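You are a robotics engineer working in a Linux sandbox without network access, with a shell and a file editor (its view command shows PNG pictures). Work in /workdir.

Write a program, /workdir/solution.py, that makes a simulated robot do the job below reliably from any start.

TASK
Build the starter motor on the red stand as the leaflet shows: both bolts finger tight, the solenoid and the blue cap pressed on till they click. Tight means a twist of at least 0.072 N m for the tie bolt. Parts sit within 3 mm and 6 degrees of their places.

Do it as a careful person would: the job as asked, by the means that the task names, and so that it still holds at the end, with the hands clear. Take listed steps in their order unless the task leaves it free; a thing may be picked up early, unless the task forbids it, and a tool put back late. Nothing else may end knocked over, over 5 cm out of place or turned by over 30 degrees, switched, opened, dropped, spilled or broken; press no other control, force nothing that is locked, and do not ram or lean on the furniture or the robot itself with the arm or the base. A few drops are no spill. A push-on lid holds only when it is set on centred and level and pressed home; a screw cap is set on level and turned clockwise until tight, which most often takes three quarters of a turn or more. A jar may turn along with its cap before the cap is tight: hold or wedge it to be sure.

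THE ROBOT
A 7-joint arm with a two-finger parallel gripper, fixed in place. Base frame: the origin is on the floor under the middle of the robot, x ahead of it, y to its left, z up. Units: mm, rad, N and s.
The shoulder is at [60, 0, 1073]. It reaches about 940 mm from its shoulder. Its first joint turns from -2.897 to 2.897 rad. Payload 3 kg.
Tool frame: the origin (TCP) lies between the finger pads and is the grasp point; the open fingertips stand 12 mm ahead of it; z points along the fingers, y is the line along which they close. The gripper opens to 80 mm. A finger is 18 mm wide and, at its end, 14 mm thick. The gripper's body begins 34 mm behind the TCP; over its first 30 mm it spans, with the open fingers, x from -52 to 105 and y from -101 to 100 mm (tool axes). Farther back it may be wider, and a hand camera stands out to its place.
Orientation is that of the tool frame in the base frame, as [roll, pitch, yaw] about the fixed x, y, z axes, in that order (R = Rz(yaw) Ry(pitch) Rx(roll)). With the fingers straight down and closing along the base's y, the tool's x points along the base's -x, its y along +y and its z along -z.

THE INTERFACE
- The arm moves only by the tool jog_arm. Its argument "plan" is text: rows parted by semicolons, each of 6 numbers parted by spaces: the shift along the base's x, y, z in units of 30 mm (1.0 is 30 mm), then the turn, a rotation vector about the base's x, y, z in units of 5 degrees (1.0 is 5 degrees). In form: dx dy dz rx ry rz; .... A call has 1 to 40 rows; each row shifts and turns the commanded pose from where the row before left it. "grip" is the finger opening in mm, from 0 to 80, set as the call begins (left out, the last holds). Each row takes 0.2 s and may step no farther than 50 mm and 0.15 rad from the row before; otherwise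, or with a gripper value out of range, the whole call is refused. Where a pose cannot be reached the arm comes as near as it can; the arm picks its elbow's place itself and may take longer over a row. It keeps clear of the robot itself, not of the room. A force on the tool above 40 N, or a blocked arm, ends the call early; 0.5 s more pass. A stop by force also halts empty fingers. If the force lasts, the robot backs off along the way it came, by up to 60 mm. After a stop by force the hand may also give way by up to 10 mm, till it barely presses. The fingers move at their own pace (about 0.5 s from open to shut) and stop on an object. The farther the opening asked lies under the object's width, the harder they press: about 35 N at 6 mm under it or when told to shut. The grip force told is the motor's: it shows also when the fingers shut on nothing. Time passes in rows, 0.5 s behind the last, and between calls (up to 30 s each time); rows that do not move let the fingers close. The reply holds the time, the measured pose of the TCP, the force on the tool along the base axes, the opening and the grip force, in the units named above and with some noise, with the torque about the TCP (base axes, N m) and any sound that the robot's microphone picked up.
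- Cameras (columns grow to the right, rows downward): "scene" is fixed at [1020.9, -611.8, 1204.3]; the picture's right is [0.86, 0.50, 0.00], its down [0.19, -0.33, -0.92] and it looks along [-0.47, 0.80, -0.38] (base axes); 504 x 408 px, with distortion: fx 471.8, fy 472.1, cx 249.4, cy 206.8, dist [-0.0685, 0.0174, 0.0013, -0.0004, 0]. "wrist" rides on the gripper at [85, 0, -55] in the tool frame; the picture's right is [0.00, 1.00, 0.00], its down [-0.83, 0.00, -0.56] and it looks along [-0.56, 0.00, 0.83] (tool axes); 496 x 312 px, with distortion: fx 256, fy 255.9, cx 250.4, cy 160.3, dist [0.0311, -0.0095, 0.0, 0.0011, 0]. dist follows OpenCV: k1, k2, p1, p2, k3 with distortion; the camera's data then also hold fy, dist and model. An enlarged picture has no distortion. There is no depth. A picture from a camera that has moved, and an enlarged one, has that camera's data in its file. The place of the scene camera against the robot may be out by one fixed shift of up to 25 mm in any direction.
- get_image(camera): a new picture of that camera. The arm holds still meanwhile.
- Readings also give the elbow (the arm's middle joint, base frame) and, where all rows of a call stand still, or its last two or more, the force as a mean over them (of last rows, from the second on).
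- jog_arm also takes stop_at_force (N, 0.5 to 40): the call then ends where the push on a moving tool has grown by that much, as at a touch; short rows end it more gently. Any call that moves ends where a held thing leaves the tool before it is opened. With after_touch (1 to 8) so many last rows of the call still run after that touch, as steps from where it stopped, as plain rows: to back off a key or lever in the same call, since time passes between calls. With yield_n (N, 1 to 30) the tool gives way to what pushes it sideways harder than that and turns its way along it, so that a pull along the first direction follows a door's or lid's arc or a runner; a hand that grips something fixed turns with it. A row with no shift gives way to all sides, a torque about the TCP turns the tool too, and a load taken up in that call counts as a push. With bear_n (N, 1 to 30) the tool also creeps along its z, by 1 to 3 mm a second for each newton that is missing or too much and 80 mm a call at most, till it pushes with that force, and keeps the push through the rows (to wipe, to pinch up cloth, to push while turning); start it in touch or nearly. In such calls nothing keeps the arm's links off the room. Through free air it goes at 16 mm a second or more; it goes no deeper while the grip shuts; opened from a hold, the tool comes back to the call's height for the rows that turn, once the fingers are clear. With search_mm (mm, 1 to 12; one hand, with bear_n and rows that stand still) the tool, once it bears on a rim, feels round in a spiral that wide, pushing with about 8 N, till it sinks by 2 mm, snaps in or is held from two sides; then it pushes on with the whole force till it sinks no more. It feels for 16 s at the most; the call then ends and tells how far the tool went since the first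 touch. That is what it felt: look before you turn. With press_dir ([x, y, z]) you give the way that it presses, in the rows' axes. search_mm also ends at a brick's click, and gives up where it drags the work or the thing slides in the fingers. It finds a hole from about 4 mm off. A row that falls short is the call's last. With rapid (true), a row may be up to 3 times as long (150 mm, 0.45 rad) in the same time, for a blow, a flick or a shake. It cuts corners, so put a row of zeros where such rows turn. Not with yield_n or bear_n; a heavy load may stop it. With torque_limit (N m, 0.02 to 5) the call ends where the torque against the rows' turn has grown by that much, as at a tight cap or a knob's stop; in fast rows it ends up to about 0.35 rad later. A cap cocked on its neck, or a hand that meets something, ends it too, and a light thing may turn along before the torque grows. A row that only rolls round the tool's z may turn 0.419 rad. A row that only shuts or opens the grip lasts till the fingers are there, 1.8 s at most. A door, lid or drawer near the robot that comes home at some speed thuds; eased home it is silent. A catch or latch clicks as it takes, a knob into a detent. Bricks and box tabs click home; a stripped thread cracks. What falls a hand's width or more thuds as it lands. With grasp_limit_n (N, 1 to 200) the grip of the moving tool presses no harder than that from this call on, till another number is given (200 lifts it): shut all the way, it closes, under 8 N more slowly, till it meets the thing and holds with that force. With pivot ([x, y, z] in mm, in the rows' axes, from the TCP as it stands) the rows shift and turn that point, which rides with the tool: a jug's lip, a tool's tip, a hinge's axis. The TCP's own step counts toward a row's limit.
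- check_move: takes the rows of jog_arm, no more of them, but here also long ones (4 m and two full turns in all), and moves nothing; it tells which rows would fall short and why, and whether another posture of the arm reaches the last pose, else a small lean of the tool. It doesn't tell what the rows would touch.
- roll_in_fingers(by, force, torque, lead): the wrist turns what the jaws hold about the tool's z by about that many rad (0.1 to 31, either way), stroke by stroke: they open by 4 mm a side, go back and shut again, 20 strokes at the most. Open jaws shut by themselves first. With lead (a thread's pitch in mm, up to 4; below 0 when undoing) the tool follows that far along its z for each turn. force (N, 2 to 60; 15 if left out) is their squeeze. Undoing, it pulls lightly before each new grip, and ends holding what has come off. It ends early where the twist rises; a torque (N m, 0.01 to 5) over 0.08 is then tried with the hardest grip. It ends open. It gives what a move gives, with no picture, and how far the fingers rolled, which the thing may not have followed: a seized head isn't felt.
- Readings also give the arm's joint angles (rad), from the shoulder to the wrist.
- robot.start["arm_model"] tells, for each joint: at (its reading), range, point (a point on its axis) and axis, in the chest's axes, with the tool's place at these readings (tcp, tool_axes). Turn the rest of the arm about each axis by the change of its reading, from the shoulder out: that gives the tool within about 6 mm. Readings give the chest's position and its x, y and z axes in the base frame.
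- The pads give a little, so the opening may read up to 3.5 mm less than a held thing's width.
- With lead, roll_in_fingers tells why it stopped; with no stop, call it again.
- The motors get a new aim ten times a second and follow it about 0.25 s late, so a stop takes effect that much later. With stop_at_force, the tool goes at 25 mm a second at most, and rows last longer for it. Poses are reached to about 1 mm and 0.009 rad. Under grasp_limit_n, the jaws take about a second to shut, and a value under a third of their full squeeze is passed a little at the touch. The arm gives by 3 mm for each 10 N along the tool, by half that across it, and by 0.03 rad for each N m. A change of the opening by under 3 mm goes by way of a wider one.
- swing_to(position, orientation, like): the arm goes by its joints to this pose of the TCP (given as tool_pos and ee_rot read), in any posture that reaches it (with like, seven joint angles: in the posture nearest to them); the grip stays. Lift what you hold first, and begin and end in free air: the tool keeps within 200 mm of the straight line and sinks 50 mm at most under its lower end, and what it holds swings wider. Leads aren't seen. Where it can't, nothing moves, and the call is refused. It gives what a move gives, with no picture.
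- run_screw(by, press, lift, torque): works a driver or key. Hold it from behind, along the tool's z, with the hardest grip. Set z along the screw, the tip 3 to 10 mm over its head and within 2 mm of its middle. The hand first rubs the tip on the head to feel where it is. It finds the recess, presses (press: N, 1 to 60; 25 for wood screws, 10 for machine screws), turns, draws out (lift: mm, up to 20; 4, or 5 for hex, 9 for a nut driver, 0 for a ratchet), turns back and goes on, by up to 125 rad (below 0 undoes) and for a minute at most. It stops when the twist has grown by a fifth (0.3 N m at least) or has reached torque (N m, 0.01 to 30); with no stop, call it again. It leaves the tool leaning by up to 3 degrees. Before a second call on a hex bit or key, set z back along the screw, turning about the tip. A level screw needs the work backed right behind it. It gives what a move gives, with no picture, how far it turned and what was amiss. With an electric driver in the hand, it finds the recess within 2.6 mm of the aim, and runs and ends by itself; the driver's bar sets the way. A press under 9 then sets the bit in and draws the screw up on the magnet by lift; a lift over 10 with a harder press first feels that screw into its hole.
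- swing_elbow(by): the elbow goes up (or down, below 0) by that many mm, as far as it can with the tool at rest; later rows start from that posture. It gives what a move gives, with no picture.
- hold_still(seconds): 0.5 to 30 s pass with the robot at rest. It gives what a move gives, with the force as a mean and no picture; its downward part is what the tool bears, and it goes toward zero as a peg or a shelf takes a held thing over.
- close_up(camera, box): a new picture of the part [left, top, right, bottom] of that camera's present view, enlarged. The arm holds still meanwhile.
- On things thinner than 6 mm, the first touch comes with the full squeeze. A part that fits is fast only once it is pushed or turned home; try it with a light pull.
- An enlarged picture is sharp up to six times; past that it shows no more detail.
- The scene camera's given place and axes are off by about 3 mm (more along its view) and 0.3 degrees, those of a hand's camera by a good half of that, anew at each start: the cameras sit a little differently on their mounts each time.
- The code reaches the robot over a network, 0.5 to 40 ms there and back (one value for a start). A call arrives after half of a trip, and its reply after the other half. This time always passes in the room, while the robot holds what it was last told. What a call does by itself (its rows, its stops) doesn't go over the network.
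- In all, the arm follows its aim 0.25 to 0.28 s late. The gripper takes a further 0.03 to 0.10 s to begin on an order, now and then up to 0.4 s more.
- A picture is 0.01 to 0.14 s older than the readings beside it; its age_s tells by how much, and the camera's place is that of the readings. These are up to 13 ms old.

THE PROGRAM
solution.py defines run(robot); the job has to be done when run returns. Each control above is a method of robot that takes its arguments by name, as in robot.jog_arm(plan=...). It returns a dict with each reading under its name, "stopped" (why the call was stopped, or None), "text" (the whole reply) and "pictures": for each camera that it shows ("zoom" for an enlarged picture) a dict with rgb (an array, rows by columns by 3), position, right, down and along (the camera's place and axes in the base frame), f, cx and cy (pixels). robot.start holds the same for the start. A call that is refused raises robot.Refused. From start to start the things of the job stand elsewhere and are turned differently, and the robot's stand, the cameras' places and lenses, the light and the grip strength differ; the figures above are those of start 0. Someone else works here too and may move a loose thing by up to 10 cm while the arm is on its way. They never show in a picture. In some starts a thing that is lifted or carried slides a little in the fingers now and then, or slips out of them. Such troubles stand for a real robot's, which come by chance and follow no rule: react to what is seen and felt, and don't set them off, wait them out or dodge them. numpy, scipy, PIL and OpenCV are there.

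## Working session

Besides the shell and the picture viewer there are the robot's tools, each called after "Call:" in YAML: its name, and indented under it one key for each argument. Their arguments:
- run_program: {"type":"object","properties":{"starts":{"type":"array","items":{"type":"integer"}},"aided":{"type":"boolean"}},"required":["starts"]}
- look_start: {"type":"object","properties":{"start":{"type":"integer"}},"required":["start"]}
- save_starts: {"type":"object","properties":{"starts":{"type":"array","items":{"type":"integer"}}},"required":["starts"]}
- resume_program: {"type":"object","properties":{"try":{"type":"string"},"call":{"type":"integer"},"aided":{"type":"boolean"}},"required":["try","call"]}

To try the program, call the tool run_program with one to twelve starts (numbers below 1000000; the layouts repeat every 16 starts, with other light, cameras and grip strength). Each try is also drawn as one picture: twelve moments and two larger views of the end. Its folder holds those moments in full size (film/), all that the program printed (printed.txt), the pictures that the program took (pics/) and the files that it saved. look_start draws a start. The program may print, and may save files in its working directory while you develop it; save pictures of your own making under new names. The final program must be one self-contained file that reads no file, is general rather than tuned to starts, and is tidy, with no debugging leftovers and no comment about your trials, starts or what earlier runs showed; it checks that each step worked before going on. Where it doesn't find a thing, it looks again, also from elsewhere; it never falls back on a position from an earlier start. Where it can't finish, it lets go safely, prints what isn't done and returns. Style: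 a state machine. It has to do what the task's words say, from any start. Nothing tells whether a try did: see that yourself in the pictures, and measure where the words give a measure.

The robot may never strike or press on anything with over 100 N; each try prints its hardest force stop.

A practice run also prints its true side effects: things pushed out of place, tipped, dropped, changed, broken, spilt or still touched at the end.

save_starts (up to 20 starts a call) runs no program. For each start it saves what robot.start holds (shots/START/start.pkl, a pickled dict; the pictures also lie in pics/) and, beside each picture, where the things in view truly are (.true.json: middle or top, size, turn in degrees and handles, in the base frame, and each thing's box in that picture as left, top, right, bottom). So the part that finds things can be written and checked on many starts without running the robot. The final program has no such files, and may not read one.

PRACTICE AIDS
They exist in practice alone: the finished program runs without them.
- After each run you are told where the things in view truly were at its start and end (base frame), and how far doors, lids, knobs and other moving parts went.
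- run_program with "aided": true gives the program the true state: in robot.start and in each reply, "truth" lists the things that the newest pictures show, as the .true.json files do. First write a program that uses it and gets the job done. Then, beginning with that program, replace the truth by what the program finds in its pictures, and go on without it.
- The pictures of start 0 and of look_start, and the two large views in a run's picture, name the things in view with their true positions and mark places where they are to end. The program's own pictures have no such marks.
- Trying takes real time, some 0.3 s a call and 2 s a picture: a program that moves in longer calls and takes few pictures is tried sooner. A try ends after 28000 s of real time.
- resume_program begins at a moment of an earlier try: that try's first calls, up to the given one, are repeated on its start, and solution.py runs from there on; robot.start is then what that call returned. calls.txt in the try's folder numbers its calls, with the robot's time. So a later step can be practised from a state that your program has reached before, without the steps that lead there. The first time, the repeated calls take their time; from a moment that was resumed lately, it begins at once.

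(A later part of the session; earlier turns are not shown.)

```bash
cd /workdir; cat src/f_plan.py
```

```text
# ---------------------------------------------------------------------------- planning

# The hand's body, the box on its back, the camera, the camera's stalk, the wrist, its handle and its plug.
HAND_POINTS = box_points([box(-19, 19, -101, 101, -100, -34), box(-25, 25, -85, 85, -100, -38),
                          box(-52, -21, -19, 19, -100, -56), box(74, 118, -16, 16, -95, -52),
                          box(21, 74, -7, 7, -105, -72), box(-45, 45, -35, 25, -200, -105),
                          box(-35, 35, -92, 45, -170, -105), box(-20, 20, 0, 105, -125, -100)], 9)
FOREARM_POINTS = np.array([
    *[(x, y, z) for x, z, _ in circle(52, 0) for y in range(-50, 131, 20)],
    *[(x, y, z) for x in range(20, 300, 20) for y in np.linspace(-55, 135 - x / 4, 9) for z in (-55, 55)]])
AWKWARD = 30    # an errand's cost above which a detour is worth a thought


@cache
def finger_points(opening):
    return box_points(finger_boxes(opening), 4)


def arm_points(hand):
    return np.vstack([apply(hand, HAND_POINTS), apply(posture(hand)[0], FOREARM_POINTS)])


def headroom(relief, hand, points, margin):
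    """How far the hand could sink before the arm, or these points in its frame, come too near to a thing."""
    return min(relief.gap(apply(hand, np.vstack([points, HAND_POINTS])), margin).min(),
               relief.gap(apply(posture(hand)[0], FOREARM_POINTS), 50).min() + 30)


def lean_cost(lean):
    return lean / 16 + (lean / 35) ** 2


def flip_cost(hand, wrist):
    """A wrist that is nearly straight, or bent backward, may flip over."""
    bend = np.degrees(np.arctan2(wrist[:3, 2] @ hand[:3, 2], -wrist[:3, 0] @ hand[:3, 2]))
    return max(0, 15 - bend) / 2


def finger_cost(relief, hand, opening):
    return relief.nearness(apply(hand, finger_points(opening)), 0, 5) / 2


def arm_cost(relief, hand):
    """How awkward this pose of the hand is; infinite if it is out of reach or touches something."""
    if lean_of(hand) < 100:
        return np.inf
    for points in (HAND_POINTS[::23], HAND_POINTS):
        body = apply(hand, points)
        cost = 2 * relief.nearness(body, 2, 16)
        if cost == np.inf or body[:, 2].min() < relief.floor + 4 or norm(apply(hand, (0, 0, -207)) - SHOULDER) > 805:
            return np.inf
    wrist, room = posture(hand)
    cost += 2 * relief.nearness(apply(wrist, FOREARM_POINTS), 7, 50) if room > 0 else np.inf
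    aside = heading_of(hand) - bearing_of(hand[:3, 3])
    cost += max(0, 25 - room) ** 2 / 100 + flip_cost(hand, wrist)
    return cost + lean_cost(180 - lean_of(hand)) + ((aside - 20) / 80) ** 2


@dataclass
class Grip:
    cost: float
    band: Band
    hand: np.ndarray    # its pose in the part's frame


@cache
def grips_on(kind, standing):
    """The ways in which the fingers can hold a part, closing along its y."""
    found = []
    offsets = (0, -3, 3, -5, 5) if standing else (0, -3, 3, -5, 5, -6, 6, -7, 7, -8, 8)
    for band, tilt, share, offset in itertools.product(
            kind.bands[:1 if standing else None], range(-160, 161, 5), (0, 0.5, 1), offsets):
        depth = share * (band.high - band.low - 4) + 9 * abs(turn('y', tilt)[0]).sum()     # of the pads' middle
        height = band.low + depth if abs(tilt) < 105 else band.high - depth
        hand = shift(offset, 0, height) @ attitude(0, tilt) @ shift(z=-PAD_MIDDLE)
        axis = apply(inv(hand), [(0, 0, z) for z in np.arange(band.low, band.high, 0.5)])
        contact = (abs(axis - (0, 0, PAD_MIDDLE)) < 9).all(1).sum() / 2
        around = apply(hand, np.vstack([HAND_POINTS, finger_points(band.width + 1)]))
        if contact >= 3 and any(kind.distance(apply(turn('z', yaw), around)) > 0 for yaw in (0, 90 * (not standing))):
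            x, _, z = inv(hand)[:3, 3] - CAMERA_PLACE
            foot_hidden = abs(np.degrees(np.arctan2(-x, z)) - CAMERA_SQUINT) > 30
            cost = 20 / contact + 2 * share + tilt % 2 + abs(offset) * (3 if standing else 0.33) + 8 * foot_hidden
            found.append(Grip(cost, band, hand))
    return found


def skews_for(part):
    """The ways in which the hand may be askew as it shuts on a part, each with its cost."""
    rolls = (0, -6, 6, -12, 12) if part.stands and not part.kind.rests_at else (0,)
    asides = (0, -24, 24) if part.stands and part.kind.height < 15 else (0,)
    return [(abs(roll) + abs(aside) / 3, shift(y=aside) @ turn('x', roll)) for roll in rolls for aside in asides]


@dataclass
class Errand:
    """A plan to take a part and to set it down or, with no band to grip, to rake it along."""
    cost: float = np.inf
    part: Thing = None
    band: Band = None
    grip: np.ndarray = None     # the hand's pose in the part's frame
    skew: np.ndarray = None     # from there, the hand's pose as it takes the part
    opening: float = 0          # of the fingers as they come down
    place: np.ndarray = None    # the part's pose at the end
    final: bool = False         # whether that is on the motor
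    anyhow: bool = False        # whether the part is just grabbed, and may turn as the fingers shut
    drags: bool = False         # whether a stroke bears on top of the part, or pushes it from behind


def cheapest(errands):
    return min(errands, key=lambda errand: errand.cost)


def plan_errand(relief, part, places, final=False):
    """The grip that serves best both for taking a part and for setting it at one of the places."""
    kind, known = part.kind, {}

    def placing_cost(hand, band):
        key = band.width, *hand.round(2).flat
        if key not in known:
            hand = shift(z=band.drop * final) @ hand
            known[key] = arm_cost(relief, hand) + finger_cost(relief, hand, band.width + 6)
        return known[key] + final * (band.drop / 7) ** 2

    if lean_of(part.pose) > 172:
        headings = [(0, heading) for heading in range(45, 405, 90 if kind is BRUSHES else 45)]
    elif not part.stands:
        headings = [(abs(roll) / 4, part.uphill + side + roll) for side in (0, 180) for roll in (0, -10, 10, -25, 25)]
    elif kind.flats:
        headings = [(0, flat + side) for flat in kind.flats for side in (-90, 90)]
    else:
        headings = [(4 * bool(heading % 15), heading) for heading in range(0, 360, 5)]
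    options = []
    for grip, (odd, heading) in itertools.product(grips_on(kind, part.stands), headings):
        hand = turn('z', heading) @ grip.hand
        if (lean := 180 - lean_of(part.pose @ hand)) < 62:
            options.append((grip.cost + odd + lean_cost(lean), grip.cost + odd, grip.band, hand))
    options.sort(key=itemgetter(0))

    def askew(extra, skew):
        return ((least + extra, cost + extra, band, hand, skew) for least, cost, band, hand in options)

    best = Errand()
    for least, cost, band, hand, skew in heapq.merge(*itertools.starmap(askew, skews_for(part)), key=itemgetter(0)):
        if 2 * least > best.cost:
            break
        taking = part.pose @ hand @ skew
        cost += 20 * sum(norm(rotation_between(taking, balked)) < 0.2 for balked in part.balked)
        cost += arm_cost(relief, taking)
        if cost < best.cost and (part.stands or kind.distance(apply(hand, finger_points(band.width + 3))) > 0):
            width = band.width + 2 * abs(skew[1, 3])
            cost, opening = min((cost + finger_cost(relief, taking, width + play) + 12 / play, min(width + play, 80))
                                for play in (14, 6))
            for place in places if cost < best.cost else ():
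                if (total := cost + placing_cost(place @ hand, band)) < best.cost:
                    best = Errand(total, part, band, hand, skew, opening, place, final)
    return best


def plan_fitting(bench, part, step):
    seat = bench.stand @ shift(*step.seat) @ shift(z=step.proud)
    seats = [seat @ turn('z', yaw) for yaw in range(0, 360, step.kind.period if step.kind.keyed else 15)]
    return plan_errand(bench.relief(part), part, seats, final=True)


def parking_attitudes(part):
    """How a part may be put down, the best first: its pose over the origin and the ways it may face."""
    kind, lean = part.kind, lean_of(part.pose)
    lying = min(kind.rests, key=lambda rest: abs(lean_of(rest) - 80))
    if lean < 40 or lean < 120 and kind not in (CARRIER, ARMATURE, BOLT):
        yield np.eye(4), range(0, 360, 30)
    if lean > 8 and kind.height > kind.radius:
        yield lying, (120, 135, 150)
        yield lying, range(0, 360, 45)
    if lean > 120:      # let go at a slant, it tips over by itself
        for slant, height in ((95, 0), (95, 15)) if kind is CARRIER else ((75, 25), (75, 50), (70, 62)):
            sunk = Thing(kind, turn('y', slant)).skin()[:, 2].min()
            yield shift(z=height - sunk) @ turn('y', slant), range(0, 360, 30)


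def plan_parking(bench, part):
    """An errand that leaves a part where, and so that, it is easier to take."""
    relief, spots, best = bench.relief(part), bench.free_spots(part, 3), Errand()
    if part.kind is ARMATURE and lean_of(part.pose) < 40:
        spots = [apply(bench.block, (*SPARE_HOLE, ARMATURE.rests_at))]
    spins = range(0, 360, 45) if lean_of(part.pose) > 172 else (part.uphill,)
    for rest, yaws in parking_attitudes(part):
        places = [shift(*spot) @ turn('z', bearing_of(spot) + yaw) @ rest @ turn('z', 180 - spin)
                  for spot, yaw, spin in itertools.product(spots, yaws, spins) if norm((spot - part.middle)[:2]) > 20]
        best = cheapest([best, plan_errand(relief, part, places)])
        if best.cost < AWKWARD or part.stands or best.part and part.kind is CAP:   # a cap tips back onto its top
            break
    return replace(best, cost=best.cost + AWKWARD - 5 + 15 * part.parked)


def pinches(part):
    """The ways in which the pads can pinch a part as it lies: cost, width, attitude and shift of the hand."""
    flesh = apply(part.pose, part.kind.flesh[::1 + len(part.kind.flesh) // 6000])
    for heading, tilt, roll in itertools.product(range(0, 360, 15), range(-45, 46, 15), (0, -12, 12)):
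        frame = shift(*flesh.mean(0)) @ attitude(heading, tilt) @ turn('x', roll)
        x, y, z = apply(inv(frame), flesh).T
        sides = np.full((101, 101, 2), -99.0)   # how far the part reaches to either pad, in cells of 2 mm
        np.maximum.at(sides, tuple((np.array([x, z]) / 2 + 50.5).astype(int)), np.c_[y, -y])
        sides = cv2.dilate(sides, np.ones((9, 9)))
        widths = sides.sum(2)
        tapers = widths - cv2.erode(widths, cv2.getStructuringElement(cv2.MORPH_CROSS, (5, 5)))
        for i, j in np.argwhere((2 < widths) & (widths < 72) & (tapers < 2.5)):
            x, y, z = 2 * i - 100, sides[i, j, 0] - widths[i, j] / 2, 2 * j - 100
            if i % 2 == 0:
                cost = 3 * tapers[i, j] + np.hypot(x, y) / 2 + abs(z) / 4 + abs(roll) / 2 + abs(tilt) / 15
                yield cost, round(widths[i, j]) + 1, frame, (x, y, z - PAD_MIDDLE)


def plan_grab(bench, part):
    """An errand that takes a part out of a tight spot as it lies, by whatever the fingers can get around."""
    relief, best = bench.relief(part), Errand()
    lying = shift(*-part.middle[:2], -part.skin()[:, 2].min()) @ part.pose
    lying = turn('z', -np.degrees(np.arctan2(lying[1, 2], lying[0, 2]))) @ lying
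    places = [(abs(yaw) / 20, shift(*spot) @ turn('z', bearing_of(spot) + 135 + yaw) @ lying)
              for spot in bench.free_spots(part, 2) for yaw in range(-180, 180, 30)]
    for cost, width, frame, offset in sorted(pinches(part), key=itemgetter(0)):
        if 2 * cost > best.cost:
            break
        hand = frame @ shift(*offset)
        for opening in (min(width + play, 80) for play in (26, 16, 8)):
            total = cost + finger_cost(relief, hand, opening) + 20 / (opening - width)
            if total < best.cost and (total := total + arm_cost(relief, hand)) < best.cost:
                around = apply(hand, np.vstack([HAND_POINTS[::3], finger_points(opening)]))
                if part.kind.distance(apply(inv(part.pose), np.linspace(around, around + (0, 0, 40), 9))) > 1:
                    grip = inv(part.pose) @ hand
                    best = cheapest([best, *(
                        Errand(total + turned + arm_cost(relief, place @ grip), part, Band(width, 0, 0), grip,
                               np.eye(4), opening, place, anyhow=True) for turned, place in places)])
    return replace(best, cost=best.cost + AWKWARD + 10 + 30 * part.parked)


def plan_stroke(bench, part):
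    """A stroke of the shut fingertips that brings a part farther into the open."""
    relief, with_part, skin = bench.relief(part), bench.relief(), part.skin()
    floor, lies = skin[:, 2].min(), 45 < lean_of(part.pose) < 120
    frame = turn('z', np.degrees(np.arctan2(part.pose[1, 2], part.pose[0, 2])))
    attitudes = [attitude(heading, tilt) @ turn('x', roll) for heading, tilt, roll in
                 itertools.product(range(0, 360, 15), (0, -15, 15, -30, 30, -45), (0, -10, 10))]
    best = Errand()
    for angle in (0, 20, 90, 160, 180, 200, 270, 340) if lies else range(0, 360, 30):
        direction, drags = (frame @ turn('z', angle))[:3, 0], lies and angle % 180 != 90
        lengths = itertools.takewhile(lambda length: relief.gap(skin + length * direction, 0).min() > -3,
                                      range(20, 170, 10))
        cost, length = min(((bench.crowding(relief, part.middle + length * direction) + length / 20, length)
                            for length in lengths), default=(np.inf, 0))
        if cost > bench.crowding(relief, part.middle):
            continue
        if drags:
            spots = apply(part.pose, [(0, 0, share * part.kind.height) for share in (0.2, 0.5, 0.8)])
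            spots = [spot - (0, 0, with_part.gap(spot, 0) - 2)
                     for spot in spots if (spot - part.middle) @ direction > -1]
        else:
            behind = part.middle + (((skin - part.middle) @ direction).min() - 19) * direction
            spots = [np.r_[behind[:2], floor + height] for height in (2, 8, 16) if floor + height < part.top - 2]
        for spot, hand in itertools.product(spots, attitudes):
            tips = apply(hand, finger_points(0))
            hand = shift(*spot - tips[tips[:, 2] < tips[:, 2].min() + 1].mean(0)) @ hand
            total = cost + with_part.nearness(apply(hand, finger_points(0)), 0, 1) / 10
            for share in np.linspace(0, 1, 5):
                if total < best.cost:
                    on_way = shift(*share * length * direction) @ hand
                    total += (arm_cost(relief, on_way) + finger_cost(relief, on_way, 0)) / 15
            if total < best.cost:
                best = Errand(total, part, grip=inv(part.pose) @ hand, skew=np.eye(4),
                              place=shift(*length * direction) @ part.pose, drags=drags)
    return best


def plan_moving(bench, parts, step):
    """The errand that fits one of the parts or, where that is awkward, parks it."""
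    errands = [plan_fitting(bench, part, step) for part in parts]
    if cheapest(errands).cost > AWKWARD:
        errands += [plan_parking(bench, part) for part in parts]
    errands += [plan_grab(bench, part) for part in parts
                if not part.stands and cheapest(errands).cost > (3 if lean_of(part.pose) > 120 else 2) * AWKWARD]
    return cheapest(errands)


def plan_step(bench, step):
    """The next errand of a step. It may be to clear another part out of the way."""
    parts = [thing for thing in bench.loose if thing.kind is step.kind]
    errand, cleared = plan_moving(bench, parts, step), copy.copy(bench)
    if errand.cost > 2 * AWKWARD:
        others = [thing for thing in bench.loose
                  if thing.kind not in (BOLT, step.kind) and thing.top > parts[0].middle[2]
                  and norm((thing.middle - parts[0].middle)[:2]) < 50 + thing.top - bench.height]
        for group in (*itertools.combinations(others, 1), others) if others else ():
            cleared.loose = [thing for thing in bench.loose if thing not in group]
            if plan_moving(cleared, parts, step).cost < errand.cost - AWKWARD:
                if (clearing := cheapest(plan_parking(bench, other) for other in group)).part:
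                    return clearing
    if not errand.part or errand.part.balked and errand.cost > 3 * AWKWARD:
        if (stroke := cheapest(plan_stroke(bench, part) for part in parts)).part:
            return stroke
    return errand


def walled_in(bench):
    """The loose parts that the motor, once it has grown, would keep the arm from."""
    later = copy.copy(bench)
    later.loose, later.fitted = list(bench.loose), list(bench.fitted)
    for step in LEAFLET[len(bench.fitted):]:
        for part in [thing for thing in later.loose if thing.kind is step.kind]:
            behind = apply(inv(bench.stand), part.middle)[1] > 0 and not part.kind.rests_at
            if behind and len(later.fitted) > 7 and plan_fitting(later, part, step).cost > AWKWARD:
                yield part
            later.loose.remove(part)
        later.fitted.append(Thing(step.kind, bench.stand @ shift(*step.seat)))


def plan_view(bench, thing, heading, distance):
    """A pose of the hand, as near to this heading as may be, from which the camera sees a thing."""
    relief, target = bench.relief(), thing.neck[:3, 3] if thing.stands else thing.middle
    rim = circle(0.6 * thing.kind.radius, thing.top + 1) + (*target[:2], 0)
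    options = sorted((abs(aside) / 30 + abs(slant - 22) / 10 + farther / 25, aside, slant, farther)
                     for aside in range(-180, 180, 20) for slant in range(-18, 53, 10) for farther in (0, 50, 110, 180))
    best = np.inf, None
    for cost, aside, slant, farther in options:
        if cost > best[0]:
            break
        view = viewpoint(target, heading + aside, slant, distance + farther)
        if reach_left(view) > 8 and headroom(relief, view, finger_points(80), 12) > 5:
            rays = np.linspace(rim, apply(view, CAMERA_PLACE), 80)
            cost += 12 * (relief.gap(rays, 0) < 0).any(0).mean()
            best = min(best, (cost, view), key=lambda option: option[0])
    return best[1]


def at_height(pose, z):
    return shift(z=z - pose[2, 3]) @ pose


def lowest_heights(relief, track, points, margins):
    """For each pose of the hand: the TCP's least height at which the arm and these points keep its margin."""
    return np.array([hand[2, 3] - headroom(relief, hand, points, margin) for hand, margin in zip(track, margins)])


def high_route(bench, start, goal):
    """The corners of a way for the empty hand: up, over everything, and down."""
    points = np.vstack([finger_points(0), finger_points(80)])[::5]
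    track = [start, *rows_along((start, goal), 10)]
    level = lowest_heights(bench.relief(), track, points, itertools.repeat(12)).max() + 8
    if norm((goal - start)[:2, 3]) > 90:
        level = max(level, bench.height + 130)
    return [at_height(end, level) for end in (start, goal) if end[2, 3] < level] + [goal]


def low_route(bench, start, goal, part, held):
    """The rows of a way to above the goal on which a carried part, should it fall, comes to least harm."""
    relief, load = bench.relief(part), Thing(part.kind, held).skin()
    points = np.vstack([finger_points(part.kind.bands[0].width)[::5], load])
    first, way = coordinates(start), coordinates(goal) - coordinates(start)
    across = np.r_[way[1], -way[0], 0, 0, 0, 0] / max(norm(way[:2]), 150)
    routes = []
    for aside, shares in [(0, ()), *itertools.product((-220, -160, -100, -50, 50, 100, 160, 220),
                                                      ((0.15,), (0.5,), (0.9,), (0.2, 1.1)))]:
        corners = [hand_at(first + share * way + aside * across) for share in shares]
        track = [start, *rows_along((start, *corners, goal), 10)]
        to_go = [norm((apply(hand, points) - apply(goal, points))[:, :2], axis=1).max() for hand in track]
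        margins = [max(margin for margin in relief.MARGINS if margin <= min(7, rest / 5)) for rest in to_go]
        heights = ndimage.maximum_filter1d(lowest_heights(relief, track, points, margins), 5) + 9
        heights[-1] = max(heights[-1], goal[2, 3])
        hurdles, count = ndimage.label([relief.height_at(apply(hand, load), 12).max() > 0.5 for hand in track])
        for hurdle in range(1, count + 1):
            heights[hurdles == hurdle] = heights[hurdles == hurdle].max()
        route = [at_height(hand, z) for hand, z in zip(track, heights)]
        wrists, rooms = zip(*map(posture, route[::3]))
        front = min(apply(inv(bench.stand) @ hand, load)[:, 1].mean() for hand in route[len(route) // 4:])
        cost = (heights - start[2, 3] + 25 + 150 * (hurdles > 0)).sum()
        cost += sum(200 * flip_cost(hand, wrist) + 9 * bench.crowding(relief, hand[:3, 3])
                    for hand, wrist in zip(route[::3], wrists))
        routes.append((front < -170 or min(rooms) < -2, cost, route))
    route = min(routes, key=lambda option: option[:2])[2]
    return [row for leg in ((start, route[0]), route) for row in rows_along(leg, 22)]
```

```bash
cd /workdir; sed -n 1,330p src/g_job.py
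```

```text
# ---------------------------------------------------------------------------- the job

SURE_LEAD, GOOD_LEAD, FAINT_LEAD = 99, 1.5, 0.6     # scores of the places at which a lost part may be


def polar(bearing, radius, z):
    return apply(shift(*SHOULDER[:2]) @ turn('z', bearing), (radius, 0, z))


@dataclass(eq=False)
class Outlook:
    """A view of the bench from above."""
    hand: np.ndarray
    target: np.ndarray
    picture: Picture = None


def outlooks_over(bench, turned):
    """Views that cover the bench: a sweep from the robot's side, and one from over the far parts."""
    bearings = bearing_of(bench.stand[:3, 3]) + turned + np.arange(84, -85, -14)
    for sweep, aside, slant, middle, radii in ((bearings, 0, 14, 590, (410, 600, 820)),
                                               (bearings[::-1] + 7, 180, 0, 760, (660, 860))):
        for bearing in sweep:
            hand = viewpoint(polar(bearing, middle, bench.height), bearing + aside, slant, 465, 0)
            for target in (polar(bearing, radius, bench.height) for radius in radii):
                (x, y, _), (hand_x, _, _) = apply(inv(bench.stand), [target, hand[:3, 3]])
                if abs(x - 60) < 640 and abs(y) < 350 and hand_x > -470:
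                    yield Outlook(hand, target)


class Trouble(Exception):
    """The job cannot go on."""


class Bump(Exception):
    """The arm met something on its way."""


class Job:
    """The state machine. Each state is a method that returns the next state."""

    def __init__(self, robot):
        self.robot = robot
        self.arm = Arm(robot)
        self.camera = HandCamera(robot, self.arm)
        self.steps = list(LEAFLET)
        self.records = defaultdict(Counter)     # for each step: how often what has gone wrong
        self.bench = self.errand = None
        self.held = None        # the part's pose in the hand
        self.source = None      # and where it was taken from
        self.views = []         # pictures of the part that is about to be taken
        self.outlooks = []      # the bench as it looked at first
        self.unsearched = []    # those outlooks from which a lost part has not been sought yet
        self.leads = []         # where it may be
        self.followed = []      # and where it is not
        self.doubts = []        # what is done but could not be confirmed
        self.trouble = None     # why the job was given up

    def run(self, state):
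        while state:
            try:
                state = state()
            except Bump:
                state = self.draw_back
            except (Trouble, self.robot.Refused) as trouble:
                state = None if state == self.let_go else self.let_go if self.trouble else self.put_back
                self.trouble = self.trouble or trouble
        self.report()

    def report(self):
        if self.steps:
            print(f'Stopped at the {self.step.kind.name}: {self.trouble}.')
            print('Not done:', ', '.join(step.kind.name for step in self.steps))
        else:
            print('The starter motor is built.')
        for doubt in self.doubts:
            print('Not confirmed:', doubt)

    # ------------------------------------------------------------------------ helpers

    @property
    def step(self):
        return self.steps[0]

    @property
    def tries(self):
        return self.records[len(self.steps)]

    @property
    def part(self):
        return self.errand.part

    @property
    def seat(self):
        return self.bench.stand @ shift(*self.step.seat)

    def pin_offset(self):
        """How far the pin for a planet gear stands from its proper place."""
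        if not self.errand.final or self.step.kind is not PLANET:
            return np.zeros(3)
        pins = apply(self.bench.fitted[1].pose, [(*pin, 54) for pin in PINS])
        return min(pins - self.seat[:3, 3], key=norm)

    def sunk(self, pose):
        """How far the part has to rise from this pose to come out of its hole."""
        return max(0, -self.bench.relief(self.part).gap(pose[:3, 3], 0)) * (lean_of(pose) < 20)

    def destination(self):
        """The hand's pose at which the part is let go, and how far above that it begins to engage."""
        errand = self.errand
        drop, entry = errand.band.drop, self.part.kind.entry - self.step.proud
        if not errand.final:
            drop, entry = 0, self.sunk(errand.place)
        return shift(*self.pin_offset() + (0, 0, drop)) @ errand.place @ inv(self.held), entry - drop

    def above_part(self, hand, gap):
        """This pose of the hand, raised till the fingers are that far above the part."""
        return shift(z=self.part.top + gap - apply(hand, finger_points(self.errand.opening))[:, 2].min()) @ hand

    def holds(self):
        return self.arm.opening > 1.5

    def clicked(self):
        heard = self.arm.sounds.split('pop')[-1]    # with a pop, a catch comes undone
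        return 'snap' in heard or 'click' in heard

    def again(self, state, why, most):
        self.tries[why] += 1
        if self.tries[why] > most:
            raise Trouble(why)
        return state

    def travel(self, goal, opening):
        """Takes the empty hand to the goal. The fingers move only once they are clear."""
        arm, route, gently = self.arm, high_route(self.bench, self.arm.aim, goal), {}
        if len(route) > 1 and route[0][2, 3] > arm.aim[2, 3] and abs(opening - arm.opening) > 1:
            arm.move(route.pop(0))
        if len(route) > 1 and norm((route[-2] - goal)[:2]) < 0.01 and self.bench.is_tight_for(goal):
            if arm.move(*route[:-1], grip=float(opening)):
                raise Bump
            arm.raise_elbow()
            route, gently = [goal], {'step': 5, 'stop_at_force': 8}
        if arm.move(*route, grip=float(opening), **gently):
            raise Bump

    def untwist(self):
        """Takes a twist out of the arm, high above the bench."""
        if self.arm.is_twisted():
            bearing = bearing_of(self.bench.stand[:3, 3])
            clear = shift(*polar(bearing, 480, self.bench.height + 340)) @ attitude(bearing)
            self.arm.move(*high_route(self.bench, self.arm.aim, clear))
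            if self.arm.pose[2, 3] < clear[2, 3] - 40:
                raise Bump
            self.arm.straighten(clear)

    def face(self, thing, heading, distance):
        """Takes the camera to see a thing from as near to this side and distance as the arm allows."""
        view = plan_view(self.bench, thing, heading, distance)
        if view is None:
            raise Trouble(f'there is no view of the {thing.kind.name}')
        self.untwist()
        self.travel(view, 80)

    def look_at(self, thing, heading, distance, margin=8):
        self.face(thing, heading, distance)
        return self.shoot(thing, margin)

    def shoot(self, thing, margin=8):
        """A picture of a thing that knows what else may hide it."""
        picture = self.camera.shoot(thing.bounds(margin))
        picture.screens += self.bench.solids_near(thing.middle, 130, thing.pose)
        return picture

    def look_out(self, outlook):
        if norm((outlook.hand - self.arm.aim)[:3, 3]) > 5:
            self.untwist()
            self.travel(outlook.hand, 80)
        return self.camera.shoot(outlook.target, 2.5)

    def two_views(self, thing, margin=8):
        """Pictures of a thing under the hand: one from here and one from farther round."""
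        distance = 130 + thing.kind.height - thing.kind.bands[0].low
        return [self.shoot(thing, margin), self.look_at(thing, heading_of(self.arm.aim) + 50, distance, margin)]

    def sits_right(self):
        kind, off = self.part.kind, inv(self.seat) @ self.part.pose
        turned = abs(wrap(yaw_of(off), kind.period)) if kind.keyed else 0
        return norm(off[:2, 3]) < 2.5 and off[2, 3] < self.step.proud + 1.6 and max(turned, lean_of(off)) < 3.5

    def carrier_swing(self, pictures):
        """Sees where the planet gears have pushed their carrier. Returns how far they have turned it."""
        bench, (carrier, *gears) = self.bench, self.bench.fitted[1:]
        for thing in (carrier, *gears):
            for picture in pictures:
                picture.screens[1:] = bench.solids_near(thing.middle, 130, thing.pose)
            thing.pose = refit(pictures, thing.kind, thing.pose).pose
        x, y, _ = bench.stand[:3, :3].T @ np.transpose([gear.middle - carrier.middle for gear in (*gears, self.part)])
        swing = wrap(np.degrees(np.arctan2(-x, y)), 120).mean()
        if len(gears) == 2:
            carrier.pose[:3, :3] = (bench.stand @ turn('z', swing))[:3, :3]
        return swing

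    def bracket_swing(self, pictures):
        """How far a bolt has pushed the bracket's lug aside, instead of going through it."""
        pose = next(thing.pose for thing in self.bench.fitted if thing.kind is BRACKET)
        for picture in pictures:
            picture.screens[1:] = (BOLT.solids, self.part.pose), (BRACKET.solids[:1], pose)
        return yaw_of(inv(pose) @ search(pictures, BRACKET.solids[1:], pose, 1, range(-24, 25, 2)))

    def bolt_gap(self):
        return (inv(self.seat) @ self.part.pose)[2, 3]

    def straddle(self, bolt):
        """Sets the open fingers plumb around a bolt's head."""
        head, relief = apply(bolt.pose, (0, 0, BOLT.bands[0].low + 12.5)), self.bench.relief(bolt)
        hands = sorted((shift(*head) @ attitude(yaw_of(bolt.pose) + 30 + 60 * k) for k in range(6)),
                       key=lambda hand: arm_cost(relief, hand) + min(finger_cost(relief, shift(z=4) @ hand, 18), 30))
        for higher, hand in enumerate(hands[:3]):
            self.travel(shift(z=15) @ hand, 18)
            self.arm.move(shift(z=higher) @ hand, step=3, stop_at_force=5)
            short = self.arm.aim[2, 3] - hand[2, 3]
            if short < 2.5 and not self.arm.align(shift(z=short + bool(self.arm.stopped)) @ hand):
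                return
            self.arm.rise(15, step=6)
        raise Trouble("the fingers did not get around a bolt's head")

    def roll(self, bolt, turns, torque):
        """Turns a bolt in. Returns whether the twist rose to the torque, and how far the fingers rolled."""
        self.straddle(bolt)
        angle = self.arm.joints[6]
        reply = self.robot.roll_in_fingers(by=float(2 * np.pi * turns), force=20, torque=torque, lead=BOLT_PITCH)
        self.arm.note(reply, disturbed=True)
        self.arm.rise(18, step=6)
        self.arm.roll_to(angle)
        return 'torque asked' in (reply['stopped'] or ''), reply['fingers rolled'] / (2 * np.pi)

    # ------------------------------------------------------------------------ states: looking around

    def find_stand(self):
        if tries := self.tries['the red stand was not found']:
            bearing = (45, 0, -45)[tries - 1]
            self.arm.move(viewpoint(polar(bearing, 600, BENCH_HEIGHT), bearing, 25, 450), grip=80)
        overviews = [Picture(self.robot.get_image(camera=name)['pictures'][name]) for name in ('scene', 'wrist')]
        for place in itertools.chain(*map(red_patches, overviews)):
            self.arm.move(viewpoint(place, bearing_of(place), 18, 380), grip=80)
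            picture = self.camera.shoot(place, 1.7)
            chart = Chart(shift(*place[:2], BENCH_HEIGHT), (-160, 160), (-160, 160))
            scores = chart.circle_scores([picture], STAND_MARKS)
            (_, motor), (_, solenoid) = (chart.peaks(score, 1)[0] for score in scores)
            apart = (solenoid - motor)[:2, 3]
            if abs(norm(apart) - SOLENOID_X) < 5:
                self.bench = Bench(motor @ turn('z', np.degrees(np.arctan2(apart[1], apart[0]))))
                return self.calibrate
        return self.again(self.find_stand, 'the red stand was not found', 3)

    def calibrate(self):
        stand = self.bench.stand
        middle = apply(stand, (20, 0, 65))
        corners = apply(stand, list(itertools.product((-36, 84), (-50, 50), (60, 77))))
        pictures = []
        for aside, slant, distance in ((0, 15, 300), (-80, 25, 200), (0, 50, 280), (0, 60, 170),
                                       (0, 10, 150), (80, 25, 200), (165, 15, 200)):
            self.arm.move(viewpoint(middle, bearing_of(middle) + aside, slant, distance))
            pictures.append(self.camera.shoot(corners, 6 if pictures else 1.7))
        stand, self.camera.mount = fit_mount(pictures, STAND, stand)
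        self.arm.rise(self.bench.height + 330 - self.arm.aim[2, 3])
        if likeness(pictures, STAND, stand) < 0.58:
            self.camera.mount = np.eye(4)
            return self.again(self.find_stand, 'the housing on the stand was not recognised', 2)
        self.bench = Bench(stand)
        self.bench.wood = np.median(pictures[0].tones.reshape(-1, 3), 0)
        return self.survey

    def survey(self):
        bench = self.bench
        outlooks = list(outlooks_over(bench, 5 * self.tries['parts are missing']))
        for outlook in outlooks:
            outlook.picture = self.look_out(outlook)
        self.outlooks = self.outlooks or outlooks
        pictures = [outlook.picture for outlook in outlooks]
        if bench.block is None:
            bench.find_block(pictures)
        for picture in pictures:
            picture.screens += bench.fixtures() + [(t.kind.solids, t.pose) for t in bench.loose if t.kind is ARMATURE]
        missing = Counter(step.kind for step in self.steps) - Counter(thing.kind for thing in bench.loose)
        bench.find_things(pictures, list(missing.elements()))
        if not bench.fitted:
            bench.find_clutter(pictures)
        if len(bench.loose) < len(self.steps) and not self.tries['parts are missing']:
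            return self.again(self.survey, 'parts are missing', 3)
        return self.choose

    def lose(self):
        """The part may not be where it was thought to be: it fell or rolled, or someone moved it."""
        part, errand = self.part, self.errand
        poses = (shift(z=part.kind.entry / 2 * errand.final) @ errand.place,
                 part.pose if self.held is None else self.source)
        if self.held is not None:
            part.pose, self.held = self.arm.pose @ self.held, None
            self.arm.grip(self.arm.opening + 10)
            self.arm.rise(40, step=8)
        self.leads = [Thing(part.kind, pose, SURE_LEAD if norm((pose - part.pose)[:2, 3]) < 30 else GOOD_LEAD)
                      for pose in poses]
        self.followed = []
        self.bench.loose.remove(part)
        self.unsearched = sorted(self.outlooks, key=lambda outlook: norm(outlook.target - part.middle))
        sure = likeliest(self.leads).score == SURE_LEAD
        return self.again(self.examine if sure else self.scan, 'the part was lost', 12)

    def scan(self):
        """Looks over one more stretch of the bench for something that was not there at first."""
        if not self.unsearched:
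            return self.choose
        stretch = sorted(self.unsearched[:5], key=self.outlooks.index)
        pictures = [self.look_out(outlook) for outlook in stretch]
        self.leads += self.bench.find_changes(pictures, [outlook.picture for outlook in stretch], self.part.kind)
        self.unsearched = self.unsearched[5:]
        return self.examine

    def examine(self):
        """Looks closely at what is most likely to be the lost part, and then again from other sides."""
        bench, kind = self.bench, self.part.kind
        leads = [lead for lead in self.leads if lead.score >= (GOOD_LEAD if self.unsearched else FAINT_LEAD)
                 and all(norm(lead.middle - other.middle) > 20 for other in self.followed)]
        if not leads:
            return self.scan
        found, pictures = likeliest(leads), []
        self.followed.append(found)
        for sides, margin, span, least in (((-45, 75), 25 + kind.size / 2 - kind.radius, 25 + kind.size / 4, 0.17),
                                           ((150, 15), 15, 5 + kind.size / 4, 0.27)):
```

```bash
cd /workdir; sed -n 331,640p src/g_job.py
```

```text
            pictures = pictures[:1] + [
                self.look_at(found, bearing_of(found.middle) + side, 200 + kind.height / 2, margin) for side in sides]
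            for picture in pictures:
                picture.wipe_known_edges()
            found = bench.find_stray(pictures, kind, found.middle, span)
            if found.score < least:
                return self.examine
        before, now = (norm((thing.middle - self.seat[:3, 3])[:2]) for thing in (self.part, found))
        self.part.pose, self.part.balked = bench.set_down(pictures, found), []
        bench.loose.append(self.part)
        if self.errand.final and self.sits_right():
            return self.inspect
        return self.recheck if self.errand.final and before < 70 and now > 45 else self.choose

    def recheck(self):
        """Takes the last step back, to see whether a part that came down on the motor has undone it."""
        bench = self.bench
        if not bench.fitted or LEAFLET[len(bench.fitted) - 1].fastening:
            return self.choose
        part = bench.fitted.pop()
        bench.loose.append(part)
        self.steps.insert(0, LEAFLET[len(bench.fitted)])
        self.errand = replace(self.errand, part=part, place=part.pose, final=True, anyhow=False)
        self.face(part, bearing_of(part.middle), 130 + part.kind.height - part.kind.bands[0].low)
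        return self.inspect

    # ------------------------------------------------------------------------ states: taking a part

    def choose(self):
        """Decides which part to move next, how to hold it and where to take it."""
        bench = self.bench
        if self.trouble:
            return self.let_go
        if all(thing.kind is not self.step.kind for thing in bench.loose):
            return self.again(self.survey, 'parts are missing', 3)
        errands = [plan_parking(bench, part) for part in walled_in(bench)] if self.step.kind is RING else []
        self.errand = next((errand for errand in errands if errand.part), None) or plan_step(bench, self.step)
        if not self.errand.part:
            raise Trouble('the hand cannot get at the part')
        return self.again(self.locate if self.errand.band else self.rake, 'the part was tried too often', 16)

    def rake(self):
        """Strokes a part out of a place in which the fingers cannot get around it."""
        arm, part, errand = self.arm, self.part, self.errand
        hand = part.pose @ errand.grip
        self.travel(self.above_part(hand, 12), 0)
        touched = arm.move(shift(z=-7 * errand.drags) @ hand, step=2, stop_at_force=4)
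        if touched and not errand.drags:
            arm.rise(1)
        feel = {'bear_n': 5, 'press_dir': [0, 0, -1]} if touched and errand.drags else {'stop_at_force': 10}
        arm.follow(rows_along((arm.aim, errand.place @ inv(part.pose) @ arm.aim), 4.5), **feel)
        arm.move(self.above_part(arm.aim, 15), step=4)
        part.pose = errand.place
        return self.lose

    def locate(self):
        part, kind, errand = self.part, self.part.kind, self.errand
        distance = 160 + kind.height - kind.bands[0].low * part.stands
        self.views = [self.look_at(part, heading_of(part.pose @ errand.grip), min(distance, 230))]
        self.arm.raise_elbow()
        seen = find_near(self.views, kind, part.pose, 6) if part.stands else part
        if kind in (ARMATURE, BOLT) or lean_of(seen.pose) > 0.01:
            pose = fit(self.views, kind.solids, seen.pose, (2, 2, 0, 0.03, 0.03, 0.05),
                       reaches=(1.5, 1, 0.6, 0.3), about=shift(*seen.neck[:3, 3]))
            seen = Thing(kind, pose, likeness(self.views, kind.solids, pose))
        if seen.score < 0.27:
            return self.lose
        part.pose = seen.pose
        plan = partial(plan_fitting, step=self.step) if errand.final else plan_grab if errand.anyhow else plan_parking
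        self.errand = plan(self.bench, part)
        return self.approach if self.errand.part else self.choose

    def approach(self):
        part, kind, errand = self.part, self.part.kind, self.errand
        self.travel(self.above_part(part.pose @ errand.grip @ errand.skew, 15), errand.opening)
        picture = self.shoot(part, 5)
        lean = 0.03 * (lean_of(part.pose) > 0.01)
        pose = fit([*self.views, picture], kind.solids, part.pose, (2, 2, 0.2, lean, lean, 0.05),
                   about=shift(*part.neck[:3, 3]))
        in_sight = len(picture.outline(kind.solids, pose, 1)[0]) > 3 * kind.radius
        if in_sight and likeness([picture], kind.solids, pose) < 0.12:
            return self.again(self.locate, 'the part was not where it had been seen', 4)
        part.pose = pose
        return self.take

    def take(self):
        arm, part, errand = self.arm, self.part, self.errand
        hand = part.pose @ errand.grip @ errand.skew
        arm.align(self.above_part(hand, 5))
        if arm.move(hand, step=3, stop_at_force=5):
            if arm.pose[2, 3] > hand[2, 3] + 2:
                part.balked.append(hand)
                return self.back_off
            arm.rise(0.5)
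        arm.grip(0)
        if not (self.holds() and (errand.anyhow or -5 < arm.opening - errand.band.width < 3)):
            return self.back_off
        x, _, z, _, tilt, _ = row_between(np.eye(4), inv(arm.pose) @ hand)
        self.held = twist((x, 0, z, 0, tilt, 0)) @ inv(errand.grip)
        self.source = part.pose
        if (sunk := self.sunk(part.pose)) > 3:
            arm.move(shift(*part.pose[:3, 2] * (sunk + 3)) @ arm.aim, step=6)
        return self.carry

    def back_off(self):
        self.arm.grip(self.errand.opening)
        self.arm.move(self.above_part(self.arm.aim, 15), step=6)
        return self.again(self.locate, 'the part could not be gripped', 5)

    def carry(self):
        arm = self.arm
        home, entry = self.destination()
        goal = shift(z=entry + 8) @ home
        if self.holds():
            rows = low_route(self.bench, arm.aim, goal, self.part, self.held)
            if not arm.follow(rows):
                arm.raise_elbow()
                arm.move(goal, step=10)
            if arm.stopped and self.holds():
                raise Bump
        if not self.holds():
            return self.lose
        return self.insert if self.errand.anyhow else self.check_grip

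    def check_grip(self):
        """Sees how the part lies in the fingers now: it may have turned or slid."""
        part, kind, hand = self.part, self.part.kind, self.arm.pose
        part.pose = hand @ self.held
        pictures = [self.shoot(part, 12)]
        if not self.holds():
            return self.lose
        pose = find_in_hand(pictures, part, hand)
        least = 0.2 if abs(self.arm.opening - self.errand.band.width) < 5 else 0.35
        if likeness(pictures, kind.solids, pose) < least:
            return self.set_aside if self.errand.final else self.insert
        part.pose, self.held = pose, inv(hand) @ pose
        if not kind.keyed:
            self.errand.place = self.errand.place @ turn('z', yaw_of(inv(self.errand.place) @ part.pose))
        return self.check_tip if kind is BOLT and self.errand.final else self.insert

    def check_tip(self):
        """Sees where a bolt's tip is. It hardly stands out, so it is looked at against two backgrounds."""
        arm, pictures = self.arm, []
        for _ in range(2):
            arm.rise(20)
            pictures.append(self.camera.shoot(apply(arm.pose @ self.held, circle(20, 0))))
            pictures[-1].pose, pictures[-1].screens = inv(arm.pose) @ pictures[-1].pose, []
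        if not self.holds():
            return self.lose
        self.held = find_tip(pictures, self.held)
        return self.insert

    def set_aside(self):
        """Sets out to put down a part that may hang lower in the fingers than is known, to take it afresh."""
        hand, lower, relief = self.arm.aim, shift(z=-35), self.bench.relief(self.part)
        self.held = inv(hand) @ lower @ hand @ self.held
        place = min((lower @ shift(*spot) @ turn('z', yaw) for spot in self.bench.free_spots(self.part, 3)
                     for yaw in range(0, 360, 30)), key=lambda pose: arm_cost(relief, pose @ inv(self.held)))
        self.errand = replace(self.errand, place=place, final=False, anyhow=True)
        return self.carry

    # ------------------------------------------------------------------------ states: fitting a part

    def insert(self):
        arm, final = self.arm, self.errand.final
        home, entry = self.destination()
        left, enough, touched = entry + 4, 3 if entry > 20 else 2, False
        arm.align(shift(z=left) @ home)
        for _ in range(6 * self.holds()):
            heights = [left]
            while heights[-1] > (1.5 if final and self.part.kind is CAN or self.errand.band.drop * final else -5):
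                heights.append(heights[-1] - (3 if 6 < heights[-1] < left - 8 else 1))
            touched = arm.follow([shift(z=height - left) @ arm.aim for height in heights[1:]], stop_at_force=8)
            before = left = arm.pose[2, 3] - home[2, 3]
            if left < enough or not (touched and final and self.holds()):
                break
            arm.rise(-3.5, step=1.2)    # the chamfers may guide it in
            if arm.pose[2, 3] - home[2, 3] > max(before - 1, enough):
                arm.rise(3, step=3)
                arm.follow([arm.aim] * 4, bear_n=10, search_mm=3, press_dir=[0, 0, -1])
            left = arm.pose[2, 3] - home[2, 3]
            if left < enough or before - left < 0.7 or norm((arm.pose - home)[:2, 3]) > 3:
                break
        if not self.holds():
            return self.release if left < entry + 4 else self.lose
        if touched and left > enough + 0.5 and entry > 3 and not self.errand.anyhow:
            arm.rise(entry + 8 - left, step=5)
            why = 'the part would not go in'
            return self.again(self.set_aside if self.tries[why] == 3 else self.check_grip, why, 6)
        return self.release

    def release(self):
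        arm, part, errand = self.arm, self.part, self.errand
        if self.pin_offset().any() and self.holds():    # the gear draws its pin to the proper place
            arm.align(at_height(errand.place @ inv(self.held), arm.pose[2, 3] + 1.5), within=0.35)
        part.pose, part.balked, self.held = errand.place, [], None
        if errand.anyhow:
            part.pose = errand.place = shift(z=-self.bench.hovering(part)) @ part.pose
        arm.grip(errand.band.width + (6 if errand.final and not errand.band.drop else 16))
        arm.move(self.above_part(arm.aim, 15 + errand.band.drop), step=5)
        if errand.final:
            return self.inspect
        part.parked += 1
        if self.trouble:
            return self.let_go
        if part.stands:
            return self.recheck if errand.anyhow else self.choose
        part.pose = errand.place = shift(z=-self.bench.hovering(part)) @ part.pose
        return self.lose

    def inspect(self):
        part, kind = self.part, BOLT_HEAD if self.part.kind is BOLT else self.part.kind
        pictures = self.two_views(Thing(kind, part.pose), {PLANET: 30, BOLT_HEAD: 16}.get(kind, 8))
        seen = refit(pictures, kind, part.pose)
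        if seen.score < 0.3:
            return self.lose
        part.pose = seen.pose
        swung = kind is PLANET and abs(self.carrier_swing(pictures)) > 3.5 and self.steps[1].kind is not PLANET
        if swung or not self.sits_right() or kind is BOLT_HEAD and abs(self.bracket_swing(pictures)) > 7:
            return self.again(self.locate, 'the part does not sit right', 4)
        return {'screw': self.run_down, 'press': self.press}.get(self.step.fastening, self.tick_off)

    def run_down(self):
        """Screws a bolt in till just short of the bracket, which one tight bolt alone would tip."""
        bolt = self.part
        reached, turns = self.roll(bolt, np.clip((self.bolt_gap() - 0.25) / BOLT_PITCH, 0.1, 4), 0.08)
        pictures = self.two_views(Thing(BOLT_HEAD, bolt.pose), 16)
        bolt.pose = likeliest(refit(pictures, BOLT_HEAD, shift(z=-sunk) @ bolt.pose, 1)
                              for sunk in np.arange(turns * BOLT_PITCH, -0.5, -1)).pose
        if self.bolt_gap() > (1.2 if reached else 0.6):
            return self.again(self.run_down, 'the bolt does not go in', 7)
        return self.tighten if self.bench.fitted[-1].kind is BOLT else self.tick_off

    def tighten(self):
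        """Tightens the two bolts in turn, till neither gives any more."""
        done = self.tries['tighten']
        self.tries['tighten'] += 1
        torque = (0.06, 0.14)[done] if done < 2 else 0.1
        firm = done >= 2
        for bolt in (self.bench.fitted[-1], self.part):
            reached, turns = self.roll(bolt, 0.3 if done == 1 else 0.6, torque)
            firm = firm and reached and turns < 0.05
            picture = self.shoot(Thing(BOLT_HEAD, bolt.pose), 16)
            bolt.pose[:3, :3] = refit([picture], BOLT_HEAD, bolt.pose, 1).pose[:3, :3]
        if not firm and done < 6:
            return self.tighten
        if not firm:
            self.doubts.append('that the tie bolts are tight')
        return self.tick_off

    def press(self):
        """Presses on the part with the shut fingertips till it clicks."""
        arm, part = self.arm, self.part
        if not self.clicked():
            top, relief = shift(*part.middle[:2], part.top), self.bench.relief(part)
            hand = min((top @ attitude(yaw_of(self.seat) + side, tilt) @ shift(-6 * np.sign(tilt), 0, -12)
                        for side in (0, 180) for tilt in range(-30, 31, 10)), key=lambda hand: arm_cost(relief, hand))
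            self.travel(shift(z=8) @ hand, 0)
            if arm.rise(-20, step=1.2, stop_at_force=4) and not self.clicked():
                arm.rise(-7, step=1.5)
            arm.rise(25, step=5)
        return self.tick_off if self.clicked() else self.again(self.locate, 'the part does not click', 3)

    def tick_off(self):
        self.bench.loose.remove(self.part)
        self.bench.fitted.append(self.part)
        self.steps.pop(0)
        self.arm.sounds = ''
        return self.choose if self.steps else self.finish

    def finish(self):
        self.arm.rise(80)

    # ------------------------------------------------------------------------ states: giving way

    def draw_back(self):
        """Takes the hand up from whatever it has met, and tries another way."""
        self.again(None, 'the arm met something on its way', 2)
        self.arm.rise(40, step=8)
        if self.held is not None:
            return self.carry
        if not self.errand:
            return self.survey
        self.part.balked.append(self.part.pose @ self.errand.grip @ self.errand.skew)
        return self.inspect if self.errand.final and self.sits_right() else self.choose

    def put_back(self):
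        """Sets out to leave what the hand holds where it was taken from."""
        if self.held is None:
            return self.let_go
        self.errand = replace(self.errand, place=self.source, final=False)
        return self.carry

    def let_go(self):
        self.arm.grip(self.arm.opening + 10)
        self.arm.rise(max(BENCH_HEIGHT + 330 - self.arm.aim[2, 3], 10), step=10)


def run(robot):
    job = Job(robot)
    job.run(job.find_stand)
```

```bash
cd /workdir/dev; cat v.py; cat h1.py; python3 v.py 37 127 47 48 -b 2>&1 | tail -5
```

```text
"""v.py RUN START pic numbers... [-r raw] : pictures with fitted outlines"""
from lib import *
def pics(run,start):
    D=load2(run,start); out=[]
    for d in D['pics']:
        T=d['told']; p=Picture(dict(rgb=cv2.imdecode(d['jpg'],1),f=d['f'],cx=d['middle'][0],cy=d['middle'][1],position=T[:3,3],right=T[:3,0],down=T[:3,1],along=T[:3,2]),inv(T)@d['pose'],[(finger_boxes(d['w']),d['hand'])] if d['hand'] is not None else [])
        p.d=d; out.append(p)
    return D,out
KN={k.name:k for k in (*KINDS,BOLT_HEAD)}
def sol(n): return KN[n].solids if n in KN else STAND
if __name__=='__main__':
    a=sys.argv[1:]; raw='-r' in a; big='-b' in a; a=[int(x) for x in a if x not in('-r','-b')]
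    D,P=pics(a[0],a[1]); sel=a[2:]
    ims=[overlay(P[i],[] if raw else [(sol(n),T) for n,T in P[i].d['fits'][-1:]],2 if big else 1,gap=1.2) for i in sel]
    mont(ims,min(len(ims),2 if big else 3 if len(ims)<10 else 4),labels=[f"{i} {P[i].d['state']}" for i in sel])
import glob,re,sys,collections
low=collections.defaultdict(list)
for run in map(int,sys.argv[1:]):
  for f in sorted(glob.glob(f'/workdir/runs/{run:03d}_start*/log.txt')):
    L=open(f).read().split('\n')
    for i,l in enumerate(L):
        if l.startswith('CHECK_GRIP'):
            S=[]
            for m in L[i+1:i+8]:
                if re.match('[A-Z]',m): break
                if m.startswith('  see') and 'grip[' in m: S.append((float(m.split(']')[1].split()[0]),m.split('grip[')[1][:-1],m.split('[')[1].split(']')[0]))
            if not S: continue
            k=l.split(' call')[0][11:]; low[k].append(S[0][0]); b=max(S); g=list(map(float,S[0][1].split()))
            if abs(g[2])>2.5 or b[0]>S[0][0]+0.04: print(f[14:25],k,'pic',S[0][2],S[0][0],S[0][1],'| best',b[:2] if b is not S[0] else '')
for k,v in low.items(): print(k,len(v),sorted(v)[:4],sorted(v)[len(v)//2])
```

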